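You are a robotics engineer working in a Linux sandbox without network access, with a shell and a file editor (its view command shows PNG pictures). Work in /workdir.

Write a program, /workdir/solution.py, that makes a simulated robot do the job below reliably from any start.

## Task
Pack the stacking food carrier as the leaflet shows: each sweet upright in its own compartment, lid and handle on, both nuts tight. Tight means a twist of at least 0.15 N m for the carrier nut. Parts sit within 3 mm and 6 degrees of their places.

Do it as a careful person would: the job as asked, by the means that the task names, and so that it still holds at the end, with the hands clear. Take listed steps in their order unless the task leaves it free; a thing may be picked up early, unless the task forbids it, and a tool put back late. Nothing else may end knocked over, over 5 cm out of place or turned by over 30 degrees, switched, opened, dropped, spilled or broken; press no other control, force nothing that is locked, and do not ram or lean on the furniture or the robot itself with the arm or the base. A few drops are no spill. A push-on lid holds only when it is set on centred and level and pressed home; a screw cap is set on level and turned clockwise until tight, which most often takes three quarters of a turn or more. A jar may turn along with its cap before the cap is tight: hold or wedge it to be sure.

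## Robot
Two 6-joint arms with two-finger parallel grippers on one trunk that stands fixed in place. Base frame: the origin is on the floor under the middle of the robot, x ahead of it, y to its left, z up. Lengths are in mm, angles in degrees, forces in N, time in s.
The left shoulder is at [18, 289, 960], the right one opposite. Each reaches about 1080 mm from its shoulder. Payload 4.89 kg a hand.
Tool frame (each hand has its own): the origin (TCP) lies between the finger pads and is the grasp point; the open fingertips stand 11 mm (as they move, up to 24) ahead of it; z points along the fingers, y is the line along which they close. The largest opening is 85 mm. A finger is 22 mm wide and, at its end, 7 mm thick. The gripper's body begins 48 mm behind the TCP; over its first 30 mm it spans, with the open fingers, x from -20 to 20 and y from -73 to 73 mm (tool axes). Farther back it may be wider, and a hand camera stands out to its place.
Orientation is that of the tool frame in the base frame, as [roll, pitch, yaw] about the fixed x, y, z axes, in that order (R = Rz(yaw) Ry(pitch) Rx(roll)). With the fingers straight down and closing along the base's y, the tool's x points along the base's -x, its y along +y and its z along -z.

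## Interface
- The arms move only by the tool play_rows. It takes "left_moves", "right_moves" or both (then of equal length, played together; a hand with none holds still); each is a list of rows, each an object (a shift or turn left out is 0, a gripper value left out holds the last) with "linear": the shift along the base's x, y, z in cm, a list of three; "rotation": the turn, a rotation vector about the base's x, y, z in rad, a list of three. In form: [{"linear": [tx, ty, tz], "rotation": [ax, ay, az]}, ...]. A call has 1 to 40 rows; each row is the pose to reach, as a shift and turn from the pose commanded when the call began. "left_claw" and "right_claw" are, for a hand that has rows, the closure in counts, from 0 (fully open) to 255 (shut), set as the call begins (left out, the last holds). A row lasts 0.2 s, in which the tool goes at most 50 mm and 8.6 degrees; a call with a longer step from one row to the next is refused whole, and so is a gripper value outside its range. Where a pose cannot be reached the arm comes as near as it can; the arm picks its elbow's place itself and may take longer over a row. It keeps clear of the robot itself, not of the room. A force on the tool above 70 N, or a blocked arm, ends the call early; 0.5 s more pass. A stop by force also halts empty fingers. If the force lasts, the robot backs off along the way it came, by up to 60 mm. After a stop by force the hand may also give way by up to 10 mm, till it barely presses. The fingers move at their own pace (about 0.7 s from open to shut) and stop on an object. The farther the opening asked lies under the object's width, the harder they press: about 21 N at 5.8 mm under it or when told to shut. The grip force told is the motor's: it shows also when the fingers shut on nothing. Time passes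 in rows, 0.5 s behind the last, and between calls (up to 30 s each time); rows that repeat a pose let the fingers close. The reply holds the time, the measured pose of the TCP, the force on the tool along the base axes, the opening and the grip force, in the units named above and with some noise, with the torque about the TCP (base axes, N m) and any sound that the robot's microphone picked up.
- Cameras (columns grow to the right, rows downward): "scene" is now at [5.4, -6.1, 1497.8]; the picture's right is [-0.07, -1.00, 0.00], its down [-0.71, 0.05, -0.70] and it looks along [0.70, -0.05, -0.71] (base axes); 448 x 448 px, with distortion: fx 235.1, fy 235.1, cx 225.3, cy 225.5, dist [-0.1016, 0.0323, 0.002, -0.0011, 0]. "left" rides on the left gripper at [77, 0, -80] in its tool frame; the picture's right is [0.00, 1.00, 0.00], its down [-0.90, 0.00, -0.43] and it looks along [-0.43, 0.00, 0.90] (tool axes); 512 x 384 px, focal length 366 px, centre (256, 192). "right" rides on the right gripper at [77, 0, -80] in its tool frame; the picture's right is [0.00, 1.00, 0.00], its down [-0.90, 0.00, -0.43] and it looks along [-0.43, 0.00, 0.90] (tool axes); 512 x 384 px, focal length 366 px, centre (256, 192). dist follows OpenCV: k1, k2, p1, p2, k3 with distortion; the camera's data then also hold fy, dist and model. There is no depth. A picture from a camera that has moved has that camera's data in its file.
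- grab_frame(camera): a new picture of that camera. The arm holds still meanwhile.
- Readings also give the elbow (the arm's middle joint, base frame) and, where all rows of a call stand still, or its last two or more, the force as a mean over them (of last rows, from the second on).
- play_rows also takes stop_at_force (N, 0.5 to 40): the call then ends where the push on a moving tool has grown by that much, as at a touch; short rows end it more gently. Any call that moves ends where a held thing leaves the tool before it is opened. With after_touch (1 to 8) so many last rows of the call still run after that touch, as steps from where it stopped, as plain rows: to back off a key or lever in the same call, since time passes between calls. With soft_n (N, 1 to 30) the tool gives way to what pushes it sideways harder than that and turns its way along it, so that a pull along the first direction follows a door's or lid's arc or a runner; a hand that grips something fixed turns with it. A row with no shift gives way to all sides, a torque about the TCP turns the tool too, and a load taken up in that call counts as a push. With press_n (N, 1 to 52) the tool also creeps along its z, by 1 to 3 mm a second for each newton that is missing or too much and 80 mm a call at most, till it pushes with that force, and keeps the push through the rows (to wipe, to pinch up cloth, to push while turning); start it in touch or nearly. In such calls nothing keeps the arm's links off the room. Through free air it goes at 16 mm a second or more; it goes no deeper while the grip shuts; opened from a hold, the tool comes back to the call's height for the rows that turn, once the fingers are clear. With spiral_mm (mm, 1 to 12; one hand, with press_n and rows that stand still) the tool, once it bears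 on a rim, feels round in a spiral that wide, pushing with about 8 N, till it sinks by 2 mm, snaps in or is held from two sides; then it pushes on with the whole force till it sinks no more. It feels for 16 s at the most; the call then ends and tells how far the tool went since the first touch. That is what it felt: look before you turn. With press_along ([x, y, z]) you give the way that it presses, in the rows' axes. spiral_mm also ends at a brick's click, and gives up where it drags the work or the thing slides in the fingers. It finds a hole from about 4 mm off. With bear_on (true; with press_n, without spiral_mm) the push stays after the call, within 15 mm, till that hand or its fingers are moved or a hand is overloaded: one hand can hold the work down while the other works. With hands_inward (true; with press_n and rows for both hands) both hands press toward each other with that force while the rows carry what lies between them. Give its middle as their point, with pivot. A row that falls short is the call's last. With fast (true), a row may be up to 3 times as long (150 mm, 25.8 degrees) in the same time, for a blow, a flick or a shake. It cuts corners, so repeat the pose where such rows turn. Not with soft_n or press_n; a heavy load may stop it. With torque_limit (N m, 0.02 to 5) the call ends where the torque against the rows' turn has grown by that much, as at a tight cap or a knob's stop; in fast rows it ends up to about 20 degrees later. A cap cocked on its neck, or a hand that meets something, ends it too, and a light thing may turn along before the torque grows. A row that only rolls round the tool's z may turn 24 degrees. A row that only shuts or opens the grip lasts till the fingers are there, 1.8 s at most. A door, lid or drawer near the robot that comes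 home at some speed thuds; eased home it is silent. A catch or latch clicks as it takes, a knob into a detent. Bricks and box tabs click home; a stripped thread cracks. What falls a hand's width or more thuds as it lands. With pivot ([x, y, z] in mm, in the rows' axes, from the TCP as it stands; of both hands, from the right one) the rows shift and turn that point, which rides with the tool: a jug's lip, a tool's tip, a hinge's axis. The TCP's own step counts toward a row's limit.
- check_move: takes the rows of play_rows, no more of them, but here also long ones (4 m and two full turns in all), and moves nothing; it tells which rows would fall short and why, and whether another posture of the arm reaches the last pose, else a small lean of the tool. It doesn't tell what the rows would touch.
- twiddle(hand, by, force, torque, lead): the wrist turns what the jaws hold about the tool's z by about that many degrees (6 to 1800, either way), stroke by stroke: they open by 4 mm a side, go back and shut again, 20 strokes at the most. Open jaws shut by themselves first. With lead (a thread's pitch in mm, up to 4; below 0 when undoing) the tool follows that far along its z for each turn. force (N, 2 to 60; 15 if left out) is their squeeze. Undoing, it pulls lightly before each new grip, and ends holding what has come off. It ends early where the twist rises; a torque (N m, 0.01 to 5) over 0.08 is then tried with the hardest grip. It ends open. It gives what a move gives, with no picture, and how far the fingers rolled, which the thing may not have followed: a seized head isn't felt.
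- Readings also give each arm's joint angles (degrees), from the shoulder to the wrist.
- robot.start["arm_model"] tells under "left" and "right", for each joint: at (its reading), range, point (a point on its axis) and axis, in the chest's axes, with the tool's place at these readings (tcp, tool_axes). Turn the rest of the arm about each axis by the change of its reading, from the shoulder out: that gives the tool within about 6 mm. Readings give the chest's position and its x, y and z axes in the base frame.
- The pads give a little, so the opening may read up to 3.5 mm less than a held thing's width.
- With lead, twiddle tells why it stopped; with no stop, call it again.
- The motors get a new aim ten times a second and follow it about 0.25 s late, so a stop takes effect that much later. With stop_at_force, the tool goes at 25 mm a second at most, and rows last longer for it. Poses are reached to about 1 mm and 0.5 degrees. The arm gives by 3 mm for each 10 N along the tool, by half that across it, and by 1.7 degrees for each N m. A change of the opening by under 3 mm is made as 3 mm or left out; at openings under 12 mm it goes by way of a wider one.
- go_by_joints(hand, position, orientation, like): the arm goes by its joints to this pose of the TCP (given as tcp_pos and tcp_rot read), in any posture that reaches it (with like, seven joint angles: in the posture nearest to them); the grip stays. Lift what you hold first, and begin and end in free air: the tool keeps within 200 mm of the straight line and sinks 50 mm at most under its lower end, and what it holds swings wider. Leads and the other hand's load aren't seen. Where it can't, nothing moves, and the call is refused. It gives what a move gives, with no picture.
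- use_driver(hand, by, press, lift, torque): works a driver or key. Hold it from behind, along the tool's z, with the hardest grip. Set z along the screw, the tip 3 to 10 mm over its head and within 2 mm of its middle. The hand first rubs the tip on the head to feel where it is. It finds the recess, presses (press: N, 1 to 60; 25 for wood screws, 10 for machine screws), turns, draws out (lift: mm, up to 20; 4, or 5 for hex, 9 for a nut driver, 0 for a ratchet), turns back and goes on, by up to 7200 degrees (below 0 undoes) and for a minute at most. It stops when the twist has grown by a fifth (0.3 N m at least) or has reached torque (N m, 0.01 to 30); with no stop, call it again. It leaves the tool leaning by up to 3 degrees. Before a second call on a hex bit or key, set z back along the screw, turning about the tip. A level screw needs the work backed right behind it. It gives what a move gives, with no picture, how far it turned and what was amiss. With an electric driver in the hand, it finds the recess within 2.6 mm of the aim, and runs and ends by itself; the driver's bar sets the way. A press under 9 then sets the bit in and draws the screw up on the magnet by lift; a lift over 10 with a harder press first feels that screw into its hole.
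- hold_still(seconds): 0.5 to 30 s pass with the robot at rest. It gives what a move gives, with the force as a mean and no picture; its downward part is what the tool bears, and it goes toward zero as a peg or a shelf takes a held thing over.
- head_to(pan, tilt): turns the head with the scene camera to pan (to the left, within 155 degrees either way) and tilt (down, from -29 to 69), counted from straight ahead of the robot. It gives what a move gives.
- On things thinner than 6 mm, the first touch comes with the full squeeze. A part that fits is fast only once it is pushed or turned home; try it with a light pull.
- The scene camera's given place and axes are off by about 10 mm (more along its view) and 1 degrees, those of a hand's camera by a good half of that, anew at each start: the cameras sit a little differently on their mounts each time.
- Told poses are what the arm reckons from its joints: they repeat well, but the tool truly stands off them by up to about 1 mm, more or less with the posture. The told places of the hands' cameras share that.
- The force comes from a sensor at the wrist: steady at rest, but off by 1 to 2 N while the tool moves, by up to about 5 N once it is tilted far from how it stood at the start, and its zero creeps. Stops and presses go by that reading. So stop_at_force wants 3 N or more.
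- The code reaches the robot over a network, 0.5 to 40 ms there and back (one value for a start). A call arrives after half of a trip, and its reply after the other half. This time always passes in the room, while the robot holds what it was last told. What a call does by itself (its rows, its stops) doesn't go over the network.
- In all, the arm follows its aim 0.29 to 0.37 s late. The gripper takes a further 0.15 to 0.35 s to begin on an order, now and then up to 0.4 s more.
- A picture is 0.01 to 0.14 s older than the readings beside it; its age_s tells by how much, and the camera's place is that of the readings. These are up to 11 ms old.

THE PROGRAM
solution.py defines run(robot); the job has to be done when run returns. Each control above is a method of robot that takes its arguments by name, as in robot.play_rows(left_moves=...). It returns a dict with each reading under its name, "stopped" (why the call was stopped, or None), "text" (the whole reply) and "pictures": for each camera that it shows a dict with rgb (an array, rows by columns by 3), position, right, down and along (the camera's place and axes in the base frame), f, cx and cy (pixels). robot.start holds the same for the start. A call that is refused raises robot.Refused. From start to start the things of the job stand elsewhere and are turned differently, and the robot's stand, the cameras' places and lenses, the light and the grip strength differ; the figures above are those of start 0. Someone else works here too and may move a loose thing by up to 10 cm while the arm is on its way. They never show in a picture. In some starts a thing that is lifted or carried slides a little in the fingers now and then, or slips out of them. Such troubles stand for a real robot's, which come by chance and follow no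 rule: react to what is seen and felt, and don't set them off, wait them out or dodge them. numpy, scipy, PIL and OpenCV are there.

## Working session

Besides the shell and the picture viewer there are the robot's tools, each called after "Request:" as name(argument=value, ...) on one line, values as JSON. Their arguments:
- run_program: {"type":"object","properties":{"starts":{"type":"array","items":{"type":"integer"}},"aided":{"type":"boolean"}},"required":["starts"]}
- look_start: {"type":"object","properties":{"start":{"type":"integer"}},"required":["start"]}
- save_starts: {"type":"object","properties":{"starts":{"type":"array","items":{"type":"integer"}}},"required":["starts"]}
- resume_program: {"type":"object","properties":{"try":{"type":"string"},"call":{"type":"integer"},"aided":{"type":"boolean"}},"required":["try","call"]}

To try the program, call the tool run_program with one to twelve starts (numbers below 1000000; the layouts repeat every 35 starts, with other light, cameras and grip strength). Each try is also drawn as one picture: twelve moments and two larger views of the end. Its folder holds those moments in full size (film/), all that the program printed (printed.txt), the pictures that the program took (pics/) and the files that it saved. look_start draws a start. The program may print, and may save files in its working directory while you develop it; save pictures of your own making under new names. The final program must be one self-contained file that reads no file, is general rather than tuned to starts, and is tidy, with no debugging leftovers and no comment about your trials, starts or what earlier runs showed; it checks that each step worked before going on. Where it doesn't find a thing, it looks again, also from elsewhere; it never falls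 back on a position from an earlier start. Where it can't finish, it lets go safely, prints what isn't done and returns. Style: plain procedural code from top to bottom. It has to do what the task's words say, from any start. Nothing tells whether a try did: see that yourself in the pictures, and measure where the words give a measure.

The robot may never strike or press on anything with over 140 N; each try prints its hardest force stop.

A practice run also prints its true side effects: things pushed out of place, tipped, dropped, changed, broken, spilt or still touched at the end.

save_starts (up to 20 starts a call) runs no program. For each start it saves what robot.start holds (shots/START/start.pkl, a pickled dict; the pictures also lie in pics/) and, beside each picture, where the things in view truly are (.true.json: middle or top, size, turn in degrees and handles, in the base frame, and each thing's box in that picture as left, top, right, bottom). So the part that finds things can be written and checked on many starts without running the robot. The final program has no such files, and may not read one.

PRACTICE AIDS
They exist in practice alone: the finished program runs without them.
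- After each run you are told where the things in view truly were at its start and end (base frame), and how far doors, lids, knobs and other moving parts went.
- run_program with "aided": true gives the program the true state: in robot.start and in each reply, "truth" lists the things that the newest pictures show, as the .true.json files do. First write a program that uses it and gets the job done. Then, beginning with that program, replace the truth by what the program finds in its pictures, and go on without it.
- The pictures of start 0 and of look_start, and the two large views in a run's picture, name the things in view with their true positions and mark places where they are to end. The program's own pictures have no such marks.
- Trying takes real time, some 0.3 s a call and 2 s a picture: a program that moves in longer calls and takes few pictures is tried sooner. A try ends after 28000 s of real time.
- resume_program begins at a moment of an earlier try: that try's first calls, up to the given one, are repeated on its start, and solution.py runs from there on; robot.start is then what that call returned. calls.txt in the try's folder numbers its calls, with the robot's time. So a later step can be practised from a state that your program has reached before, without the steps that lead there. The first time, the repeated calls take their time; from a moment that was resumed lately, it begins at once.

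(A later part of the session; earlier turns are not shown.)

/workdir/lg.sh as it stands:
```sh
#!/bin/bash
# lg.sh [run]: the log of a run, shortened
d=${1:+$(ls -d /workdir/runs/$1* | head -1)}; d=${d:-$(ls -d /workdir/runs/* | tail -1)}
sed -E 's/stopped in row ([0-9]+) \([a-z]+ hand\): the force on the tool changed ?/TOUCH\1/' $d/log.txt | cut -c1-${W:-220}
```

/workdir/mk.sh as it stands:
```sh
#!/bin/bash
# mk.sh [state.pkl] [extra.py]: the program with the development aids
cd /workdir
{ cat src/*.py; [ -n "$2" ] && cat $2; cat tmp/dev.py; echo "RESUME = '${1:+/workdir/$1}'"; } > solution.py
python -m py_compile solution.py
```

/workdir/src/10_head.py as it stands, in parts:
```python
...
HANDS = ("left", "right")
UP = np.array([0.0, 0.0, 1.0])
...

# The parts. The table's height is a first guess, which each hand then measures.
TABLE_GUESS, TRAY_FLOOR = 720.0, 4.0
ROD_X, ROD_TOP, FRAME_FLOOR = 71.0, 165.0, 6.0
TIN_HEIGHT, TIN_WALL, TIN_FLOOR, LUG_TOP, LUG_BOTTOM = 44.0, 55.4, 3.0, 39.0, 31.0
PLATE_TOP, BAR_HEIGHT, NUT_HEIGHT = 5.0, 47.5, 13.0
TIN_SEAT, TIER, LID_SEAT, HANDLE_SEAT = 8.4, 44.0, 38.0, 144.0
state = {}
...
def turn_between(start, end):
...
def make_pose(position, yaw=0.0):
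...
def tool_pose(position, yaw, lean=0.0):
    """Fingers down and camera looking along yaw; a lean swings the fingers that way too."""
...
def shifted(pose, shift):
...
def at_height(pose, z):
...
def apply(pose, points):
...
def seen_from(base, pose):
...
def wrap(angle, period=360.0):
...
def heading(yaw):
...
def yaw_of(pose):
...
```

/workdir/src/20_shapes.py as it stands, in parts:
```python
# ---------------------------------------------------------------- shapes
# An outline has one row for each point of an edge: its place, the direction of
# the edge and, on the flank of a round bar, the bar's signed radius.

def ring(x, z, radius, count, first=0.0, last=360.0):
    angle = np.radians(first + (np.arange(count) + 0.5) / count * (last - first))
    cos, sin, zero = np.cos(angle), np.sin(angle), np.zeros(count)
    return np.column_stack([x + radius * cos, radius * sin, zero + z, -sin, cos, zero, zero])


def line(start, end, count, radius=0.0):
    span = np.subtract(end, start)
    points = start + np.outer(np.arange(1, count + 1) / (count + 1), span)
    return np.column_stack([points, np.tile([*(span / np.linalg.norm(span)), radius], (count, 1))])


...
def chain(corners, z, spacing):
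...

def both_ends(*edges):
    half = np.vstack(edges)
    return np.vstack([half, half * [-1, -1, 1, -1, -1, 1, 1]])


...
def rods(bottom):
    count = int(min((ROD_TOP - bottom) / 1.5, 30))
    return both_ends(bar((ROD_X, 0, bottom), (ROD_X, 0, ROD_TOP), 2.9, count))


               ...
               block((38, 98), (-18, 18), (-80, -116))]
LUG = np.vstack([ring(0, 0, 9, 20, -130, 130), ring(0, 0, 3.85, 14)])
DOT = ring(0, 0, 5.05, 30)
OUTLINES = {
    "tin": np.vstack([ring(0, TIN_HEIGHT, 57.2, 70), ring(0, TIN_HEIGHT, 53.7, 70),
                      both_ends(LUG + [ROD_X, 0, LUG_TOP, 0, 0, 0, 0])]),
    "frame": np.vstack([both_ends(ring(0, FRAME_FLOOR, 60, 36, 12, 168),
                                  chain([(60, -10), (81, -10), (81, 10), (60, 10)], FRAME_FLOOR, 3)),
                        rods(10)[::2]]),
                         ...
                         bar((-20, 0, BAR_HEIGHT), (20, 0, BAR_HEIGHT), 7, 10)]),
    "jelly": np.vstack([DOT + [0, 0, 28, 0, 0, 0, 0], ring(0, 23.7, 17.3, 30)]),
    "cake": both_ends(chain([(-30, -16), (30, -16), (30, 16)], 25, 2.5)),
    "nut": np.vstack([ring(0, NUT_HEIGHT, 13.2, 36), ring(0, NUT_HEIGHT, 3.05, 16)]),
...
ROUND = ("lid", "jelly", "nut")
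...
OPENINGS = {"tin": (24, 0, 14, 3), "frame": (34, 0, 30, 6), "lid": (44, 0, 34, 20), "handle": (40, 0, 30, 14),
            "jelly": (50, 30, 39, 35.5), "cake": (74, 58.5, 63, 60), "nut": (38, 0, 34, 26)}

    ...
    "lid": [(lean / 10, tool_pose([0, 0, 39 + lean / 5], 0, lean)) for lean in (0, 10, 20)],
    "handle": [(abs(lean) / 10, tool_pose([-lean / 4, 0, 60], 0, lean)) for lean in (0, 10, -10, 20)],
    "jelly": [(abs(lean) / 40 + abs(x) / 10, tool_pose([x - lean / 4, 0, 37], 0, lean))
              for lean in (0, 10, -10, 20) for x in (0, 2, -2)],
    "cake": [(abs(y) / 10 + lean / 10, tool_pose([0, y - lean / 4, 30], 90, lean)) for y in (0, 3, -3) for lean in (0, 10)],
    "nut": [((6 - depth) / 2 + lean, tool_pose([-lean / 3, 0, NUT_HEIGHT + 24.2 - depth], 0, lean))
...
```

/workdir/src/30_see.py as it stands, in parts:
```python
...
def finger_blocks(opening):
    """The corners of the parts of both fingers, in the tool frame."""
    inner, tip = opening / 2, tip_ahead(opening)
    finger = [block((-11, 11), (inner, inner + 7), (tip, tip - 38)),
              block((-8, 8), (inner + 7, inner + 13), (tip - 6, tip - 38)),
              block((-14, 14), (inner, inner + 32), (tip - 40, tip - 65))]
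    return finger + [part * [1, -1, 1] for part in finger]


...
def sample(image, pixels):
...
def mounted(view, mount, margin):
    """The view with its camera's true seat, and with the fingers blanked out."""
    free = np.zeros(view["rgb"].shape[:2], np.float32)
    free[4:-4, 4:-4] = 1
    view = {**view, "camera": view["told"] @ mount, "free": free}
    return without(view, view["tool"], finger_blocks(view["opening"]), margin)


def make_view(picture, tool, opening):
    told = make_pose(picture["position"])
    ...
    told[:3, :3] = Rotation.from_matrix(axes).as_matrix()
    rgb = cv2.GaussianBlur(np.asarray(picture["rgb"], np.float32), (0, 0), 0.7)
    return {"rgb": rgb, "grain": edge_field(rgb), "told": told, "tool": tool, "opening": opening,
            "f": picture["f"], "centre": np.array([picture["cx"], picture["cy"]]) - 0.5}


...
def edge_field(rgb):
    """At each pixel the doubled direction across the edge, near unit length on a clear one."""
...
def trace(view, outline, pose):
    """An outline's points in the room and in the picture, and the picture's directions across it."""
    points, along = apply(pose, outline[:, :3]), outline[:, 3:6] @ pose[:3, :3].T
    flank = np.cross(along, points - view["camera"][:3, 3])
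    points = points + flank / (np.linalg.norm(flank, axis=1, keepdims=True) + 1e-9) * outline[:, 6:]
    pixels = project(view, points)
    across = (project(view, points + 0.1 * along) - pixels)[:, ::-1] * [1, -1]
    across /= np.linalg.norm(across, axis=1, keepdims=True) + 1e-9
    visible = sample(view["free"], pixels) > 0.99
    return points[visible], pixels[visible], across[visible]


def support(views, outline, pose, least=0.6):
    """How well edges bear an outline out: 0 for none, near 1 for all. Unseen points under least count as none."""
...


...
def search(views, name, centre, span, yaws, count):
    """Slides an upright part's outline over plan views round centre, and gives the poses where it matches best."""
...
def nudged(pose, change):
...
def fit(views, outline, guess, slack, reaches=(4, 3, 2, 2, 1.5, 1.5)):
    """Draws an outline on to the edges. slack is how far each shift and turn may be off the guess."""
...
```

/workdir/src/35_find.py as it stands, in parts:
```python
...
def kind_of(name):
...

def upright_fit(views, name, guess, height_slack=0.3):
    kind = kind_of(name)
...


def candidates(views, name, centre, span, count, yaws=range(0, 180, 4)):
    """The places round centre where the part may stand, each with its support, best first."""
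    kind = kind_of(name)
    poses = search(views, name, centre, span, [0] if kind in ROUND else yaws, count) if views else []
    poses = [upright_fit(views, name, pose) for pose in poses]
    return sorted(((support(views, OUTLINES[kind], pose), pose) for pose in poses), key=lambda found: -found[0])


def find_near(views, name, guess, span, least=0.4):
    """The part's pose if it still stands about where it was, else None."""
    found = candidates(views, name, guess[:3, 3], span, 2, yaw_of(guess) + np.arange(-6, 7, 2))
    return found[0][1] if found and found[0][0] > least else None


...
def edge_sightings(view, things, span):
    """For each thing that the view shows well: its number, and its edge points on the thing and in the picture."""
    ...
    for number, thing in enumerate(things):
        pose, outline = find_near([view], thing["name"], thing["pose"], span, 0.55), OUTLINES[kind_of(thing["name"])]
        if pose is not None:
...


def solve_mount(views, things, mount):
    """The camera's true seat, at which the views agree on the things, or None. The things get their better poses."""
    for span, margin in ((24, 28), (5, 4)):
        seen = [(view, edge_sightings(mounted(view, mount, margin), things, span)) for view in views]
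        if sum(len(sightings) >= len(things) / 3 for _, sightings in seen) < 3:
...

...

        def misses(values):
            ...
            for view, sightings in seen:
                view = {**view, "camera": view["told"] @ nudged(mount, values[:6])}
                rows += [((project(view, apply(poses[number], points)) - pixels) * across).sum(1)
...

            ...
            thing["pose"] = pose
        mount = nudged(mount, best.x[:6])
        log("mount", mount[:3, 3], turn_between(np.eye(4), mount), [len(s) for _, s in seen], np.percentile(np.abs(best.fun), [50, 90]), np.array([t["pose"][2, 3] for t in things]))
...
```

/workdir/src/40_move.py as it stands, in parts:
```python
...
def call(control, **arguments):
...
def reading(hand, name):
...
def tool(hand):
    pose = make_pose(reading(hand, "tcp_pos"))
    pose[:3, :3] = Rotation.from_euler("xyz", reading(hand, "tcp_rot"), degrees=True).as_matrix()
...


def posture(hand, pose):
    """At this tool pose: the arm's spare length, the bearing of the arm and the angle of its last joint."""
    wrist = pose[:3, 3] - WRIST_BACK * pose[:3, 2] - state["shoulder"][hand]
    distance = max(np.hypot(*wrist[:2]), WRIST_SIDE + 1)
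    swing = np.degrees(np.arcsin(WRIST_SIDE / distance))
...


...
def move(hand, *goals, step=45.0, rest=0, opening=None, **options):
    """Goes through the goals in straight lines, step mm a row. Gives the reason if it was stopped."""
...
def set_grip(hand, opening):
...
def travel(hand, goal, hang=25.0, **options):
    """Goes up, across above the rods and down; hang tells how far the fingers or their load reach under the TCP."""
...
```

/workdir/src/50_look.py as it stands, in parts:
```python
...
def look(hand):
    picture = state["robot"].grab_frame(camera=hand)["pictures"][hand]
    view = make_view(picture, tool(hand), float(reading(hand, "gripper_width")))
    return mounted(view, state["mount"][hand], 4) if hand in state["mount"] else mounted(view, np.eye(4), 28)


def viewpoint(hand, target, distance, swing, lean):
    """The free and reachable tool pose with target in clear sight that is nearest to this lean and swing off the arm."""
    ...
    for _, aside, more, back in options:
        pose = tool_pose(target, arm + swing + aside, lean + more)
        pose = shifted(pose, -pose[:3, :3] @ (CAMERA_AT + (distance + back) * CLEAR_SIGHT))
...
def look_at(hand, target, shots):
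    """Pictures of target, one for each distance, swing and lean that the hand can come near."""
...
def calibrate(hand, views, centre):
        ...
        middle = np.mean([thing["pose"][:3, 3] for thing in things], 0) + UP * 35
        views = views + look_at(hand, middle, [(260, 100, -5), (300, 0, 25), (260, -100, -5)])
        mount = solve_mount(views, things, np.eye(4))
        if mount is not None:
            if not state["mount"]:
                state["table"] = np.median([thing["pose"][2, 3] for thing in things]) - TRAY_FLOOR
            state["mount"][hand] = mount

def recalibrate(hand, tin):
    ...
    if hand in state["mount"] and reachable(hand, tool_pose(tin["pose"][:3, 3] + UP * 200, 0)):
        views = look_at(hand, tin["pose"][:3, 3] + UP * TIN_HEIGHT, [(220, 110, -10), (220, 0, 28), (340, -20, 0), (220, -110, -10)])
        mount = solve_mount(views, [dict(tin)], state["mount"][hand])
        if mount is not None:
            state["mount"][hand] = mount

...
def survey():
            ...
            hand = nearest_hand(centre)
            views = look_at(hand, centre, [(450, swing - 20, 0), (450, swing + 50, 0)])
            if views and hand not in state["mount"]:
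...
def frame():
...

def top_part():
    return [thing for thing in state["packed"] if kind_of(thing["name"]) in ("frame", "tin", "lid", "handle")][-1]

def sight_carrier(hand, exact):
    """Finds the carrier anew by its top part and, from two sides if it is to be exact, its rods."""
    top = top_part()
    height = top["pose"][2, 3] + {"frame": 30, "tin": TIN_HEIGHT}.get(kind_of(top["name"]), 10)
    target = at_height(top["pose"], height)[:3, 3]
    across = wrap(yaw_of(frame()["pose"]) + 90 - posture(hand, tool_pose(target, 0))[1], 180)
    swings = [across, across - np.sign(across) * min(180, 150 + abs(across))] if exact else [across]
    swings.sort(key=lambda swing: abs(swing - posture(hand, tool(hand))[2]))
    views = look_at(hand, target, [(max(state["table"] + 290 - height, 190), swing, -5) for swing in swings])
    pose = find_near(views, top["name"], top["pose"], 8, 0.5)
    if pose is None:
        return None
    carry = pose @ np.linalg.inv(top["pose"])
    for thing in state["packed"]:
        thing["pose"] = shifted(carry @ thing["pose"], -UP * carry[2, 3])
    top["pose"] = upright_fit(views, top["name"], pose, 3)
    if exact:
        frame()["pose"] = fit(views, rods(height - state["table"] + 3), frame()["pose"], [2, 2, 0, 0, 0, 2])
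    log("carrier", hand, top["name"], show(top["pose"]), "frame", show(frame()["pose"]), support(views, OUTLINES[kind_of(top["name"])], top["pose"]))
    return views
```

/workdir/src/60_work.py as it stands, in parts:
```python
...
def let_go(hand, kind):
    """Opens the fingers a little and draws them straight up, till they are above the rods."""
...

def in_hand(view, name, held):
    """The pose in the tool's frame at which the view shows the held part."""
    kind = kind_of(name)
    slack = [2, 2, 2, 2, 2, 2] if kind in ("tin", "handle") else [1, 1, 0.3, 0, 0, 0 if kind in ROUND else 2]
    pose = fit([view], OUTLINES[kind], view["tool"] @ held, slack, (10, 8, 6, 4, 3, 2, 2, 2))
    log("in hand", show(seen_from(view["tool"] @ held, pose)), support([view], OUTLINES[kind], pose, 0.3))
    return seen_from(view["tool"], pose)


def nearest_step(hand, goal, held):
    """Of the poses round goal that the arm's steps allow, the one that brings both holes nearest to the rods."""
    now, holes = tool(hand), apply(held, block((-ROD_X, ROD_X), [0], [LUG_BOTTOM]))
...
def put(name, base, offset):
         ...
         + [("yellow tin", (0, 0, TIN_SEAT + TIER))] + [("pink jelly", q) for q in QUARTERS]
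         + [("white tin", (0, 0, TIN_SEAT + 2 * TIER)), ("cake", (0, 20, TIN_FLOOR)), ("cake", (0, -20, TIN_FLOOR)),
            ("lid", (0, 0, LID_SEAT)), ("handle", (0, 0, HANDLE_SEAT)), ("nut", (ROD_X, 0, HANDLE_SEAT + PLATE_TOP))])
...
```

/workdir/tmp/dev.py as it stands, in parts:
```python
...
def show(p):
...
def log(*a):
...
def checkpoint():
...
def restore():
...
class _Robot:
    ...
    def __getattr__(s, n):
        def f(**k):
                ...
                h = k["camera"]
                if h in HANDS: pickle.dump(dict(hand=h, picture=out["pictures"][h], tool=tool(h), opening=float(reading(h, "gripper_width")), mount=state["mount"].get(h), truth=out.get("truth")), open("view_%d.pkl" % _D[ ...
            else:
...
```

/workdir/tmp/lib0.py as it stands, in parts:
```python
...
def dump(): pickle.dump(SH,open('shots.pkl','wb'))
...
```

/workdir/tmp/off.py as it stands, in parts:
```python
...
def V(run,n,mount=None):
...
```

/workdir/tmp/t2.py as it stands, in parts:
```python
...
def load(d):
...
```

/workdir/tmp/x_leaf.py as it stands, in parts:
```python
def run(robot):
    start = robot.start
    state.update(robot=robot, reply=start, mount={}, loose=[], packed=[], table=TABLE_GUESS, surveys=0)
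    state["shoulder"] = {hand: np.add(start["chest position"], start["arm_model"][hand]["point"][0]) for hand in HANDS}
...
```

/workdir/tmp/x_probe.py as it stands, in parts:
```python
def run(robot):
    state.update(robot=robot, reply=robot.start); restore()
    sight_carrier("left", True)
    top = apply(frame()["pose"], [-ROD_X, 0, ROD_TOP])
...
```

View /workdir/tmp/a.png

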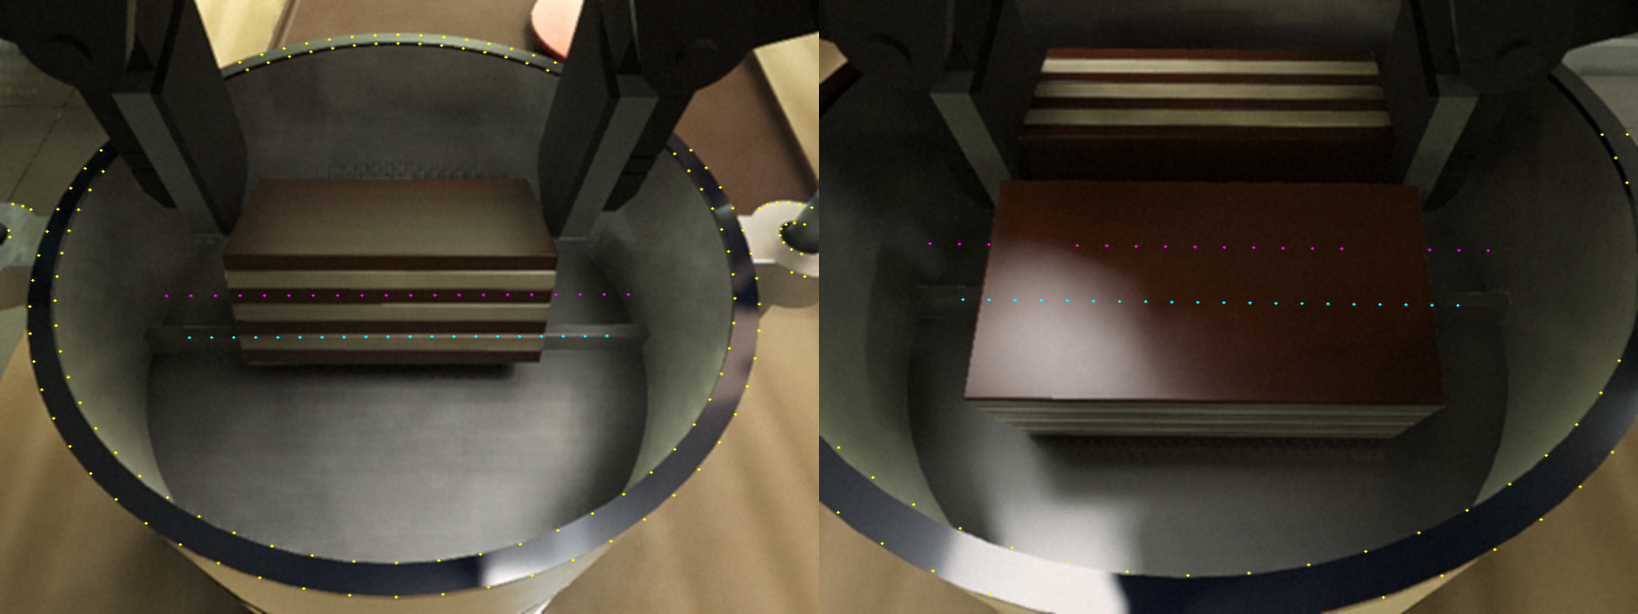

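```bash
cd /workdir && cat > tmp/t5.py <<'E'
exec(open('/workdir/tmp/off.py').read())
T=make_pose([762.7,-8.9,815.8],1.7)
for n in(251,257,268,274):
    v=V('012',n);print(n,show(v['tool']),v['opening'],[(apply(np.linalg.inv(v['tool']),t['centre']),t['tilt'],t['foot_top_z'],t['size']) for t in v['truth'] if 'cake' in t['name']], apply(seen_from(v['tool'],T),[[71,0,70],[-71,0,70]]))
    print([np.hypot(*apply(seen_from(T,v['tool']),b)[:,:2].T).max().round(1) for b in finger_blocks(v['opening'])])
E
OMP_NUM_THREADS=1 python tmp/t5.py; sed -n 1,40p runs/012_start0/calls.txt | cut -c1-200 | tail -34 | tr '\n' ';'
```

```text
251 (760.9 35.6 923.5 y91.4 t10.1) 58.5 [(array([ 0.32,  0.02, 26.86]), 3, [884.0, 911.0], [60.0, 32.0, 25.0]), (array([437.68, -60.38, 112.  ]), 0, [724.0, 749.0], [60.0, 32.0, 25.0])] [[ 50.21 -71.38  29.97]
 [ 50.7   70.62  28.65]]
[np.float64(69.4), np.float64(69.6), np.float64(82.8), np.float64(68.8), np.float64(68.9), np.float64(81.5)]
257 (761.6 3.2 868.3 y90.9 t9.7) 58.5 [(array([ 8.43, -0.4 , 30.31]), 18, [820.0, 854.0], [60.0, 32.0, 25.0]), (array([394.99, -65.58,  65.57]), 0, [724.0, 749.0], [60.0, 32.0, 25.0])] [[  8.02 -71.87 -19.25]
 [  9.97  70.12 -19.34]]
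[np.float64(45.6), np.float64(48.6), np.float64(66.1), np.float64(44.0), np.float64(47.0), np.float64(64.4)]
268 (764.2 -53.1 923.5 y-88.1 t10.2) 58.5 [(array([67.62, -0.44, 75.72]), 18, [820.0, 854.0], [60.0, 32.0, 25.0]), (array([-1.85,  0.6 , 23.19]), 3, [887.0, 914.0], [60.0, 32.0, 25.0])] [[ 49.96  70.97  29.32]
 [ 50.45 -71.03  29.23]]
[np.float64(68.9), np.float64(69.0), np.float64(82.0), np.float64(68.9), np.float64(69.0), np.float64(81.9)]
274 (763.5 -26.4 848.2 y-88.1 t10.2) 58.5 [(array([31.13, -0.52,  6.79]), 15, [820.0, 852.0], [60.0, 32.0, 25.0]), (array([-3.36,  0.31, 13.  ]), 90, [820.0, 852.0], [60.0, 32.0, 25.0])] [[ 10.34  70.78 -40.06]
 [ 10.83 -71.22 -40.15]]
[np.float64(48.4), np.float64(50.8), np.float64(67.4), np.float64(48.1), np.float64(50.4), np.float64(67.0)]
7 12.7 s grab_frame;8 16.4 s play_rows;9 16.4 s grab_frame;10 20.2 s play_rows;11 20.3 s grab_frame;12 25.8 s play_rows;13 29.2 s play_rows;14 29.2 s grab_frame;15 32.1 s play_rows;16 32.1 s grab_frame;17 38.2 s play_rows;18 38.2 s grab_frame;19 41.9 s play_rows;20 41.9 s grab_frame;21 45.6 s play_rows;22 45.7 s grab_frame;23 54.1 s play_rows;24 54.2 s grab_frame;25 57.1 s play_rows;26 57.1 s grab_frame;27 80.9 s play_rows;28 84.8 s play_rows;29 84.8 s grab_frame;30 85.7 s play_rows;31 88.8 s play_rows;32 90.2 s play_rows;33 93.1 s play_rows;34 94.5 s play_rows;35 95.8 s play_rows;36 97.0 s play_rows;37 98.7 s play_rows;38 98.8 s grab_frame;39 105.0 s play_rows;40 105.1 s grab_frame;
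```

```bash
cd /workdir && cat > tmp/x_cake.py <<'E'
def run(robot):
    state.update(robot=robot, reply=robot.start); restore(); h = "right"
    def where(c):
        t = min([t for t in robot.grab_frame(camera=h)["truth"] if "cake" in t["name"]], key=lambda t: np.linalg.norm(t["centre"] - tool(h)[:3, 3]))
        return "%s %s t%s" % (apply(np.linalg.inv(tool(h)), t["centre"]).round(1), t["size"], t["tilt"])
    for c, ws in zip([t for t in state["loose"] if t["name"] == "cake"], ((58, 57, 56, 58), (57, 55, 58, 54, 58))):
        p = min((c["pose"] @ tool_pose([0, 0, 26], y) for y in (90, -90)), key=lambda p: abs(posture(h, p)[2]))
        travel(h, shifted(p, UP * 30), opening=70); move(h, p, step=8, rest=1)
        for w in ws:
            s = move(h, p, opening=w, rest=4); a = (float(reading(h, "gripper_width")), float(reading(h, "gripper_force")))
            if w != 58:
                move(h, shifted(p, UP * 25), step=10); w0 = where(c); call("hold_still", seconds=8)
                print(w, bool(s), a, w0, "->", where(c), reading(h, "gripper_force")); move(h, p, step=5)
            else: print(w, bool(s), a)
            set_grip(h, 66)
        move(h, shifted(p, UP * 50)); look(h)
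E
./mk.sh tmp/state_241.pkl tmp/x_cake.py
```

```text
(no output)
```

Request:
resume_program(try="011_start0", call=241, aided=true)

```text
start 0: the program ran to its end; ended at 588 s after 51 calls; force stops 0; side effects: none; picture: runs/015_start0/film.png
truly, at the start (base frame, mm): carrier frame middle [865.0, -50.0, 803.0], turned -179.0 degrees; blue carrier tin middle [747.0, 167.0, 746.0], turned -48.0 degrees; yellow carrier tin middle [754.0, 299.0, 746.0], turned -48.0 degrees; white carrier tin middle [890.0, 159.0, 746.0], turned -48.0 degrees; carrier lid middle [898.0, 291.0, 738.0], turned -93.0 degrees; carrier handle middle [916.0, -311.0, 751.0], turned -90.0 degrees; green jelly mould middle [693.0, -247.0, 738.0], turned -90.0 degrees; green jelly mould middle [693.0, -313.0, 738.0], turned -90.0 degrees; green jelly mould middle [693.0, -379.0, 738.0], turned -90.0 degrees; green jelly mould middle [693.0, -445.0, 738.0], turned -90.0 degrees; pink jelly mould middle [761.0, -247.0, 738.0], turned -90.0 degrees; pink jelly mould middle [774.0, -309.0, 738.0], turned 83.0 degrees; pink jelly mould middle [761.0, -379.0, 738.0], turned -90.0 degrees; pink jelly mould middle [861.0, -507.0, 734.0], turned 95.0 degrees; layer cake middle [838.0, -261.0, 737.0], turned -90.0 degrees; layer cake middle [833.0, -374.0, 737.0], turned 37.0 degrees
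truly, at the end (base frame, mm): carrier frame middle [763.0, -9.0, 803.0], turned -179.0 degrees; blue carrier tin middle [763.0, -9.0, 750.0], turned 1.0 degrees; yellow carrier tin middle [763.0, -9.0, 794.0], turned 1.0 degrees; white carrier tin middle [763.0, -9.0, 838.0], turned 2.0 degrees; carrier handle middle [916.0, -311.0, 751.0], turned -90.0 degrees; layer cake middle [839.0, -261.0, 737.0], turned -90.0 degrees; layer cake middle [833.0, -374.0, 737.0], turned 37.0 degrees; carrier nut middle [792.0, -510.0, 727.0], turned -176.0 degrees; brown sweets tray middle [798.0, -346.0, 726.0], turned -90.0 degrees; brown tin tray middle [822.0, 229.0, 726.0], turned -93.0 degrees; carrier leaflet middle [1141.0, -94.0, 853.0], turned -97.0 degrees
58 False (58.0, 0.1)
57 False (56.3, 0.9) [-0.5  0.1 11.9] [60.0, 32.0, 25.0] t0 -> [-0.5  0.  12.2] [60.0, 32.0, 25.0] t0 1.0
56 True (56.8, 1.5) [-0.6  0.2 11. ] [60.0, 32.0, 25.0] t0 -> [-0.7  0.2 10.9] [60.0, 32.0, 25.0] t0 0.9
58 False (58.0, 1.1)
57 False (56.0, 1.2) [-0.5  0.2 11.8] [60.0, 32.0, 25.0] t0 -> [-0.5  0.2 11.7] [60.0, 32.0, 25.0] t0 0.9
55 False (53.5, 2.3) [-0.3 -0.4 12.5] [60.0, 32.0, 25.0] t0 -> [-0.3 -0.4 13.3] [60.0, 32.0, 25.0] t0 1.7
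58 False (58.0, 1.1)
54 False (53.2, 3.2) [-0.5  0.1 12.3] [60.0, 32.0, 25.0] t0 -> [-0.5  0.1 12.1] [60.0, 32.0, 25.0] t0 2.8
58 False (57.1, 1.0)
sim 588 real 143 calls 292
```

```bash
cd /workdir && cat > tmp/ed.py <<'E'
def sub(f,*pairs):
    f='/workdir/'+(f if '/' in f else [__import__('glob').glob('/workdir/src/'+f+'*')[0][9:]][0]);s=open(f).read()
    for a,b in zip(pairs[::2],pairs[1::2]):
        assert a in s,(f,a)
        s=s.replace(a,b)
    open(f,'w').write(s)
def func(f,name,text):
    import re,glob
    f=glob.glob('/workdir/src/'+f+'*')[0];s=open(f).read()
    m=re.search(r'^def '+name+r'\(.*?(?=^\S|\Z)',s,re.S|re.M);assert m,name
    open(f,'w').write(s[:m.start()]+(text.strip('\n')+'\n\n\n' if text else '')+s[m.end():])
E
python - <<'E'
exec(open('/workdir/tmp/ed.py').read())
import glob,re
sub('10','''# The parts. The table's height is a first guess, which each hand then measures.
TABLE_GUESS, TRAY_FLOOR = 720.0, 4.0
ROD_X, ROD_TOP, FRAME_FLOOR = 71.0, 165.0, 6.0
TIN_HEIGHT, TIN_WALL, TIN_FLOOR, LUG_TOP, LUG_BOTTOM = 44.0, 55.4, 3.0, 39.0, 31.0''','''# The parts. Each hand's readings are offset so that the table, as that hand sees it, lies at this height.
TABLE, TRAY_FLOOR = 720.0, 4.0
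ROD_X, ROD_TOP, FRAME_FLOOR = 71.0, 166.0, 6.0
TIN_HEIGHT, TIN_WALL, TIN_FLOOR, LUG_TOP, LUG_BOTTOM = 44.0, 55.2, 3.8, 39.0, 31.0''')
for f in glob.glob('src/*.py'):
    s=open(f).read().replace('state["table"]','TABLE');open(f,'w').write(s)
sub('20','''the direction of
# the edge and, on the flank of a round bar, the bar's signed radius.''','''the direction of the edge,
# the signed radius if it is the flank of a round bar, and the side that it shows from, if only from one.''',
'-sin, cos, zero, zero])','-sin, cos] + [zero] * 5)',
'count, radius=0.0):','count, radius=0.0, side=(0, 0, 0)):','radius], (count, 1))','radius, *side], (count, 1))',
'''def both_ends(*edges):''','''def moved(outline, pose):
    axes = pose[:3, :3].T
    return np.hstack([apply(pose, outline[:, :3]), outline[:, 3:6] @ axes, outline[:, 6:7], outline[:, 7:] @ axes])


def both_ends(*edges):''','half * [-1, -1, 1, -1, -1, 1, 1]','moved(half, make_pose([0, 0, 0], 180))',
'''LUG = np.vstack([ring(0, 0, 9, 20, -130, 130), ring(0, 0, 3.85, 14)])
DOT = ring(0, 0, 5.05, 30)
''','''LUGS = both_ends(ring(ROD_X, LUG_TOP, 9, 20, -130, 130), ring(ROD_X, LUG_TOP, 3.85, 14))
''',''',
                      both_ends(LUG + [ROD_X, 0, LUG_TOP, 0, 0, 0, 0])]),''',', LUGS]),',
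'DOT + [0, 0, 28, 0, 0, 0, 0]','ring(0, 28, 5.05, 30)',
'''both_ends(chain([(-30, -16), (30, -16), (30, 16)], 25, 2.5)),''','''both_ends(*[line((*start, z), (*end, z), count, 0, np.multiply(side, way)) for z, way in ((25, -1), (21.4, 1))
                        for start, end, count, side in (((-30, 16), (30, 16), 24, (0, 1, 0)), ((30, -16), (30, 16), 13, (1, 0, 0)))]),''',
'inner','inner') if False else None
s=open('src/20_shapes.py').read()
for a,b in (('''the direction of
# the edge and, on the flank of a round bar, the bar's signed radius.''','''the direction of the edge,
# the signed radius if it is the flank of a round bar, and the side that it shows from, if only from one.'''),
('-sin, cos, zero, zero])','-sin, cos] + [zero] * 5)'),
('count, radius=0.0):','count, radius=0.0, side=(0, 0, 0)):'),('radius], (count, 1))','radius, *side], (count, 1))'),
('''def both_ends(*edges):''','''def moved(outline, pose):
    axes = pose[:3, :3].T
    return np.hstack([apply(pose, outline[:, :3]), outline[:, 3:6] @ axes, outline[:, 6:7], outline[:, 7:] @ axes])


def both_ends(*edges):'''),('half * [-1, -1, 1, -1, -1, 1, 1]','moved(half, make_pose([0, 0, 0], 180))'),
('''LUG = np.vstack([ring(0, 0, 9, 20, -130, 130), ring(0, 0, 3.85, 14)])
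DOT = ring(0, 0, 5.05, 30)
''','''LUGS = both_ends(ring(ROD_X, LUG_TOP, 9, 20, -130, 130), ring(ROD_X, LUG_TOP, 3.85, 14))
'''),(''',
                      both_ends(LUG + [ROD_X, 0, LUG_TOP, 0, 0, 0, 0])]),''',', LUGS]),'),
('DOT + [0, 0, 28, 0, 0, 0, 0]','ring(0, 28, 5.05, 30)'),
('''both_ends(chain([(-30, -16), (30, -16), (30, 16)], 25, 2.5)),''','''both_ends(line((-30, 16, 25), (30, 16, 25), 24, side=(0, -1, 0)), line((30, -16, 25), (30, 16, 25), 13, side=(-1, 0, 0)),
                      line((-30, 16, 21.4), (30, 16, 21.4), 24, side=(0, 1, 0)), line((30, -16, 21.4), (30, 16, 21.4), 13, side=(1, 0, 0))),'''),
('"cake": (74, 58.5, 63, 60)','"cake": (74, 55.5, 64, 56)'),('tool_pose([0, y - lean / 4, 30], 90, lean)','tool_pose([0, y - lean / 4, 27], 90, lean)'),
('tool_pose([-lean / 4, 0, 60], 0, lean)','tool_pose([-9 - lean / 4, 0, 60], 0, lean)'),
('(ROD_X, 0, ROD_TOP), 2.9','(ROD_X, 0, ROD_TOP - 1), 2.9')):
    assert a in s,a
    s=s.replace(a,b)
open('src/20_shapes.py','w').write(s)
sub('30','(inner + 7, inner + 13), (tip - 6, tip - 38)','(inner + 7, inner + 12.5), (tip - 5.5, tip - 38)','(inner, inner + 32), (tip - 40, tip - 65)','(inner, inner + 30), (tip - 39, tip - 65)',
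'''    view = {**view, "camera": view["told"] @ mount, "free": free}''','''    world = make_pose(state["offset"][view["hand"]])
    view = {**view, "camera": world @ view["told"] @ mount, "tool": world @ view["told tool"], "free": free}''',
'def make_view(picture,','def make_view(hand, picture,','{"rgb": rgb, "grain": edge_field(rgb), "told": told, "tool": tool,','{"hand": hand, "rgb": rgb, "grain": edge_field(rgb), "told": told, "told tool": tool,',
'''    points, along = apply(pose, outline[:, :3]), outline[:, 3:6] @ pose[:3, :3].T
    flank = np.cross(along, points - view["camera"][:3, 3])
    points = points + flank / (np.linalg.norm(flank, axis=1, keepdims=True) + 1e-9) * outline[:, 6:]
''','''    points, along, radius, side = np.hsplit(moved(outline, pose), [3, 6, 7])
    rays = points - view["camera"][:3, 3]
    flank = np.cross(along, rays)
    points = points + flank / (np.linalg.norm(flank, axis=1, keepdims=True) + 1e-9) * radius
''','visible = sample(view["free"], pixels) > 0.99','visible = (sample(view["free"], pixels) > 0.99) & ((side * rays).sum(1) <= 0)',
'def support(views, outline, pose, least=0.6)','def support(views, outline, pose, least=0.5)')
sub('35','''        seen = [(view, edge_sightings(mounted(view, mount, margin), things, span)) for view in views]''','''        views = [mounted(view, mount, margin) for view in views]
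        seen = [(view, edge_sightings(view, things, span)) for view in views]''','view["told"] @ nudged(mount, values[:6])','view["camera"] @ nudged(np.eye(4), values[:6])','mount = nudged(mount, best.x[:6])','mount = mount @ nudged(np.eye(4), best.x[:6])',
'''def candidates(views, name, centre, span, count, yaws=range(0, 180, 4)):''','''def candidates(views, name, centre, span, count, yaws=range(0, 180, 4), height_slack=0.3):''','upright_fit(views, name, pose) for','upright_fit(views, name, pose, height_slack) for','guess, height_slack=0.3):','guess, height_slack):',
'span, least=0.4):','span, least=0.4, height_slack=0.3):','np.arange(-6, 7, 2))','np.arange(-6, 7, 2), height_slack)','span, 0.55),','span, 0.55, 5),')
sub('40','pose = make_pose(reading(hand, "tcp_pos"))','pose = make_pose(reading(hand, "tcp_pos") + state["offset"][hand])','- state["shoulder"][hand]\n    distance','- state["offset"][hand] - state["shoulder"][hand]\n    distance')
sub('50','make_view(picture, tool(hand),','make_view(hand, picture, shifted(tool(hand), -state["offset"][hand]),',
'''def viewpoint(hand, target, distance, swing, lean):''','''def viewpoint(hand, target, distance, swing, lean, beyond=0):''',
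'pose = tool_pose(target, arm + swing + aside, lean + more)','pose = tool_pose(target + beyond * heading(arm), arm + swing + aside, lean + more)',
'''            if not state["mount"]:
                TABLE = np.median([thing["pose"][2, 3] for thing in things]) - TRAY_FLOOR
''','''            state["offset"][hand] = UP * (TABLE + TRAY_FLOOR - np.percentile([thing["pose"][2, 3] for thing in things], 65))
''','[(260, 100, -5), (300, 0, 25), (260, -100, -5)]','[(260, 100, -5, -50), (300, 0, 25), (260, -100, -5, -50)]',
'[(220, 110, -10), (220, 0, 28), (340, -20, 0), (220, -110, -10)]','[(190, 100, -5), (320, 80, -5, -110), (220, 0, 28), (320, -80, -5, -110), (190, -100, -5)]',
'''        mount = solve_mount(views, [dict(tin)], state["mount"][hand])
        if mount is not None:
''','''        seen = dict(tin)
        mount = solve_mount(views, [seen], state["mount"][hand])
        if mount is not None:
            state["offset"][hand] = state["offset"][hand] + UP * (tin["pose"] - seen["pose"])[2, 3]
''','[(450, swing - 20, 0), (450, swing + 50, 0)]','[(450, swing - 20, 0, 30), (450, swing + 50, 0, -20)]')
func('50','sight_carrier','''
def sight_carrier(hand, exact):
    """Finds the carrier anew by its top part and, from two sides if it is to be exact, its rods."""
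    top = last_packed("frame", "tin", "lid")
    height = top["pose"][2, 3] + {"frame": 30, "tin": TIN_HEIGHT, "lid": 12}[kind_of(top["name"])]
    target = at_height(top["pose"], height)[:3, 3]
    across = wrap(yaw_of(frame()["pose"]) + 90 - posture(hand, tool_pose(target, 0))[1], 180)
    swings = [across, across - np.sign(across) * min(180, 150 + abs(across))] if exact else [across]
    swings.sort(key=lambda swing: -abs(swing))
    views = look_at(hand, target, [(max(TABLE + 290 - height, 180), swing, -5) for swing in swings])
    pose = find_near(views, top["name"], top["pose"], 8, 0.5, 3)
    if pose is None:
        return None
    carry = at_height(pose, top["pose"][2, 3]) @ np.linalg.inv(top["pose"])
    for thing in state["packed"]:
        thing["pose"] = carry @ thing["pose"]
    if exact:
        if top["name"] != "frame":
            tin = last_packed("tin")
            tin["pose"] = fit(views, LUGS, tin["pose"], [2, 2, 0, 0, 0, 2]) if top is not tin else tin["pose"]
            frame()["pose"] = at_height(tin["pose"], TABLE)
        frame()["pose"] = fit(views, rods(height - TABLE + 3), frame()["pose"], [1, 1, 0, 0, 0, 1], (2.5, 2, 2, 1.5, 1.5))
    log("carrier", hand, top["name"], show(pose), "frame", show(frame()["pose"]), support(views, OUTLINES[kind_of(top["name"])], pose), support(views, rods(height - TABLE + 3), frame()["pose"]))
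    return views
''')
func('50','top_part','''
def last_packed(*kinds):
    return [thing for thing in state["packed"] if kind_of(thing["name"]) in kinds][-1]
''')
sub('35','[0] if kind in ROUND else yaws, count)','[np.median(yaws)] if kind in ROUND else yaws, count)')
func('60','in_hand','''
def in_hand(view, name, held):
    """The pose in the tool's frame at which the view shows the held part."""
    kind = kind_of(name)
    pads = make_pose(UP * 14)
    views = [{**view, "camera": seen_from(view["tool"] @ pads, view["camera"])}]
    outline = moved(OUTLINES[kind], seen_from(pads, held))
    slid = fit(views, outline, np.eye(4), [1, 0.5, 0.3, 1, 1, 0.5], (5, 4, 3, 2, 2, 2))
    log("in hand", slid[:3, 3], turn_between(np.eye(4), slid), support(views, outline, slid, 0.3))
    return pads @ slid @ seen_from(pads, held)
''')
sub('60','top_part()','last_packed("tin")','21.5','22.4','(0, 20, TIN_FLOOR)','(0, 20.2, TIN_FLOOR)','(0, -20, TIN_FLOOR)','(0, -20.2, TIN_FLOOR)','table=TABLE_GUESS, ','offset={hand: np.zeros(3) for hand in HANDS}, ')
sub('tmp/dev.py','mount=state["mount"].get(h),','mount=state["mount"].get(h), offset=state["offset"][h],')
import pickle,numpy as np
st=pickle.load(open('tmp/state_241.pkl','rb'))
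if 'table' in st:
    for t in st['packed']+st['loose']: t['pose'][2,3]+=720-st['table']
    st['packed'][-1]['pose'][2,3]=720+96.4
    del st['table'];st['offset']={'left':np.array([0,0,.9]),'right':np.array([0,0,.6])}
    pickle.dump(st,open('tmp/state_241.pkl','wb'))
E
cat > tmp/x_nut.py <<'E'
_r0 = run
def run(robot):
    _r0(robot); h = "right"; checkpoint()
    def tr(): return [(t["name"][-6:], t["centre"], t["yaw"], t["tilt"]) for t in robot.grab_frame(camera=h)["truth"] if "nut" in t["name"] or "frame" in t["name"]]
    print(tr())
    o = robot.twiddle(hand=h, by=720, lead=2, force=20, torque=0.2); state["reply"] = o
    print([l for l in o["text"].split("\n") if not l.startswith(("left", "chest", "head"))]); print(tr())
E
./mk.sh tmp/state_241.pkl tmp/x_nut.py
```

```text
(no output)
```

Request:
resume_program(try="011_start0", call=241, aided=true)

```text
start 0: the program ran to its end; ended at 704 s after 91 calls; force stops 0; side effects: none; picture: runs/016_start0/film.png
truly, at the start (base frame, mm): carrier frame middle [865.0, -50.0, 803.0], turned -179.0 degrees; blue carrier tin middle [747.0, 167.0, 746.0], turned -48.0 degrees; yellow carrier tin middle [754.0, 299.0, 746.0], turned -48.0 degrees; white carrier tin middle [890.0, 159.0, 746.0], turned -48.0 degrees; carrier lid middle [898.0, 291.0, 738.0], turned -93.0 degrees; carrier handle middle [916.0, -311.0, 751.0], turned -90.0 degrees; green jelly mould middle [693.0, -247.0, 738.0], turned -90.0 degrees; green jelly mould middle [693.0, -313.0, 738.0], turned -90.0 degrees; green jelly mould middle [693.0, -379.0, 738.0], turned -90.0 degrees; green jelly mould middle [693.0, -445.0, 738.0], turned -90.0 degrees; pink jelly mould middle [761.0, -247.0, 738.0],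 turned -90.0 degrees; pink jelly mould middle [774.0, -309.0, 738.0], turned 83.0 degrees; pink jelly mould middle [761.0, -379.0, 738.0], turned -90.0 degrees; pink jelly mould middle [861.0, -507.0, 734.0], turned 95.0 degrees; layer cake middle [838.0, -261.0, 737.0], turned -90.0 degrees; layer cake middle [833.0, -374.0, 737.0], turned 37.0 degrees
truly, at the end (base frame, mm): carrier frame middle [762.0, -8.0, 803.0], turned -179.0 degrees; blue carrier tin middle [762.0, -9.0, 750.0], turned 2.0 degrees; yellow carrier tin middle [762.0, -8.0, 794.0], turned 2.0 degrees; white carrier tin middle [763.0, -8.0, 838.0], turned 2.0 degrees; carrier lid middle [763.0, -9.0, 868.0], turned -121.0 degrees; carrier handle middle [762.0, -9.0, 892.0], turned 2.0 degrees; carrier nut middle [833.0, -6.0, 881.0], turned -81.0 degrees; brown tin tray middle [822.0, 229.0, 726.0], turned -93.0 degrees; carrier leaflet middle [1141.0, -94.0, 853.0], turned -97.0 degrees; brown sweets tray middle [798.0, -346.0, 726.0], turned -90.0 degrees
[(' frame', [763.0, -9.0, 803.0], -179.0, 0), ('er nut', [834.0, -7.0, 883.0], -84.0, 0)]
['time: 703.5', 'right_tcp_pos: [833.1, -6.5, 904.8]', 'right_tcp_rot: [179.3, -1.0, -178.9]', 'right_force: [-0.6, 0.2, 0.9]', 'right_mean force: [-0.73, 0.14, 0.65]', 'right_wrist_torque: [-0.03, -0.08, -0.02]', 'right_gripper_width: 38.9', 'right_gripper_force: 0.0', 'right_joint angles: [19.1, 62.5, 0.0, 28.7, 90.5, 89.0, 18.0]', 'right_elbow: [413.7, -290.0, 1155.9]', 'fingers rolled: 720.0', 'strokes: 6']
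[(' frame', [762.0, -8.0, 803.0], -179.0, 0), ('er nut', [833.0, -6.0, 881.0], -81.0, 0)]
sim 704 real 345 calls 332
```

```bash
cd /workdir && ./lg.sh | grep -vE "checkpoint|plan|take"
```

```text
[244 496] carrier right white tin (762.4 -8.9 816.6 y1.7 t0.0) frame (762.4 -8.9 719.7 y1.7 t0.0) 0.84 0.51
[249 506] grip 56.0 1.0 (832.8 -261.0 751.2 y0.3 t10.2)
[251 510] in hand [-0.12 -0.    0.03] [ 0.23  0.65 -0.1 ] 0.87
[255 516] down None (-0.3 -0.2 5.7 y-0.2 t0.2) [-0.5  0.2  0.3]
[256 518] seat None (-0.1 0.6 0.0 y-0.2 t0.3) [-0.7  0.1  1.3]
[261 522] carrier right white tin (762.5 -8.9 816.5 y1.7 t0.0) frame (762.5 -8.9 719.7 y1.7 t0.0) 0.83 0.52
[266 533] grip 54.0 2.9 (830.2 -370.4 751.8 y-52.4 t9.9)
[268 537] in hand [-0.37  0.   -0.01] [ 0.36  0.37 -0.17] 0.74
[270 541] down None (0.8 0.2 6.0 y-0.0 t0.1) [-0.4  0.1  0.6]
[271 543] seat None (-1.2 0.6 0.5 y-0.0 t0.1) [-0.3  0.4  0. ]
[279 558] carrier left white tin (763.1 -9.1 816.6 y1.8 t0.0) frame (763.0 -8.9 720.0 y1.3 t0.0) 0.83 0.74
[284 568] grip 19.9 20.6 (897.8 291.3 762.7 y0.0 t0.2)
[286 572] in hand [ 0.82 -0.35 -0.61] [ 0.07 -0.27  0.  ] 0.91
[290 577] down None (0.6 0.2 5.0 y-0.1 t0.2) [ 0.3  0.3 -0.9]
[291 579] seat TOUCH8 (0.6 0.1 0.0 y-0.2 t0.2) [-0.2  0.3  0.6]
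[299 594] carrier right lid (763.3 -9.0 854.6 y1.8 t0.0) frame (762.8 -8.7 720.0 y1.2 t0.0) 0.95 0.70
[304 606] grip 13.7 20.4 (915.9 -302.0 783.9 y-90.0 t0.2)
[306 610] in hand [ 0.16  0.03 -0.19] [-0.17 -0.08 -0.06] 0.54
[308 613] over (0.6 0.5 -0.2 y0.0 t0.1)
[310 615] entry None (0.5 0.3 11.8 y0.0 t0.1) [-0.4  0.4  0.1]
[311 616] down None (0.3 0.3 6.1 y0.0 t0.1) [-0.2  0.5  0.1]
[312 618] seat TOUCH9(0.4 0.4 0.6 y0.0 t0.0) [-0.4  0.7  1.6]
[319 630] carrier right lid (763.5 -8.9 854.5 y1.8 t0.0) frame (763.1 -9.0 720.0 y1.6 t0.0) 0.73 0.40
[324 642] grip 26.0 21.1 (792.4 -510.6 751.7 y-90.2 t0.2)
[326 647] in hand [-0.38  0.04 -0.05] [-0.02 -0.2  -0.  ] 0.86
[327 648] over (-0.0 0.3 0.5 y0.2 t0.1)
[329 650] entry None (-0.4 -0.5 6.8 y0.2 t0.1) [ 0.9  0.3 -0.4]
```

```bash
cd /workdir && python tmp/v.py 016_start0 0.8 4 277 306 309 319 321 326 328 330 && cat > tmp/x_nut.py <<'E'
_r0 = run
def run(robot):
    _r0(robot); h = "right"; checkpoint()
    def tr(): return [(t["centre"], t["yaw"], t["tilt"]) for t in robot.grab_frame(camera=h)["truth"] if "nut" in t["name"] or "frame" in t["name"]]
    def st(*a): log(*a, show(tool(h)), reading(h, "force"), reading(h, "wrist_torque"), reading(h, "gripper_width"), reading(h, "gripper_force"))
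    st("push", move(h, shifted(tool(h), -UP * 6), step=1, stop_at_force=4), tr())
    def roll(by, pace, lead=0, rest=0, **o):
        n = int(np.ceil(abs(by) / pace)); sh = [(i + 1) / n for i in range(n)] + [1] * rest
        return call("play_rows", right_moves=[{"linear": [0, 0, -lead * s / 10], "rotation": [0, 0, -np.radians(by * s)]} for s in sh], **o)
    st("first", roll(150, 23, torque_limit=0.1), tr())
    for i in range(10):
        set_grip(h, 33); roll(-300, 23); set_grip(h, 23); st("grip")
        s = roll(300, 23, 1, torque_limit=0.1); st("stroke", s, tr())
        if s: break
    set_grip(h, 0)
    for lim in (0.1, 0.1, 0.2):
        s = roll(30, 2, torque_limit=lim); st("tight", s, tr())
    let_go(h, "nut")
    t = min([t for t in state["loose"] if t["name"] == "nut"], key=lambda t: np.linalg.norm(t["pose"][:2, 3] - [792, -510]))
    state["loose"] = [o for o in state["loose"] if o is not t]
    put("nut", frame(), (-ROD_X, 0, HANDLE_SEAT + PLATE_TOP))
    st("push", move(h, shifted(tool(h), -UP * 6), step=1, stop_at_force=4), tr())
    for i in range(2):
        o = robot.twiddle(hand=h, by=1800, lead=1, force=20, torque=0.25); state["reply"] = o
        st("tw", [l for l in o["text"].split("\n") if not l.startswith(("left", "chest", "head", "right"))], tr())
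        if o["stopped"]: break
    let_go(h, "nut"); sight_carrier(h, True); look_at(h, frame()["pose"][:3, 3] + UP * 150, [(200, 90, 40)])
E
./mk.sh tmp/state_241.pkl tmp/x_nut.py
```

```text
(no output)
```

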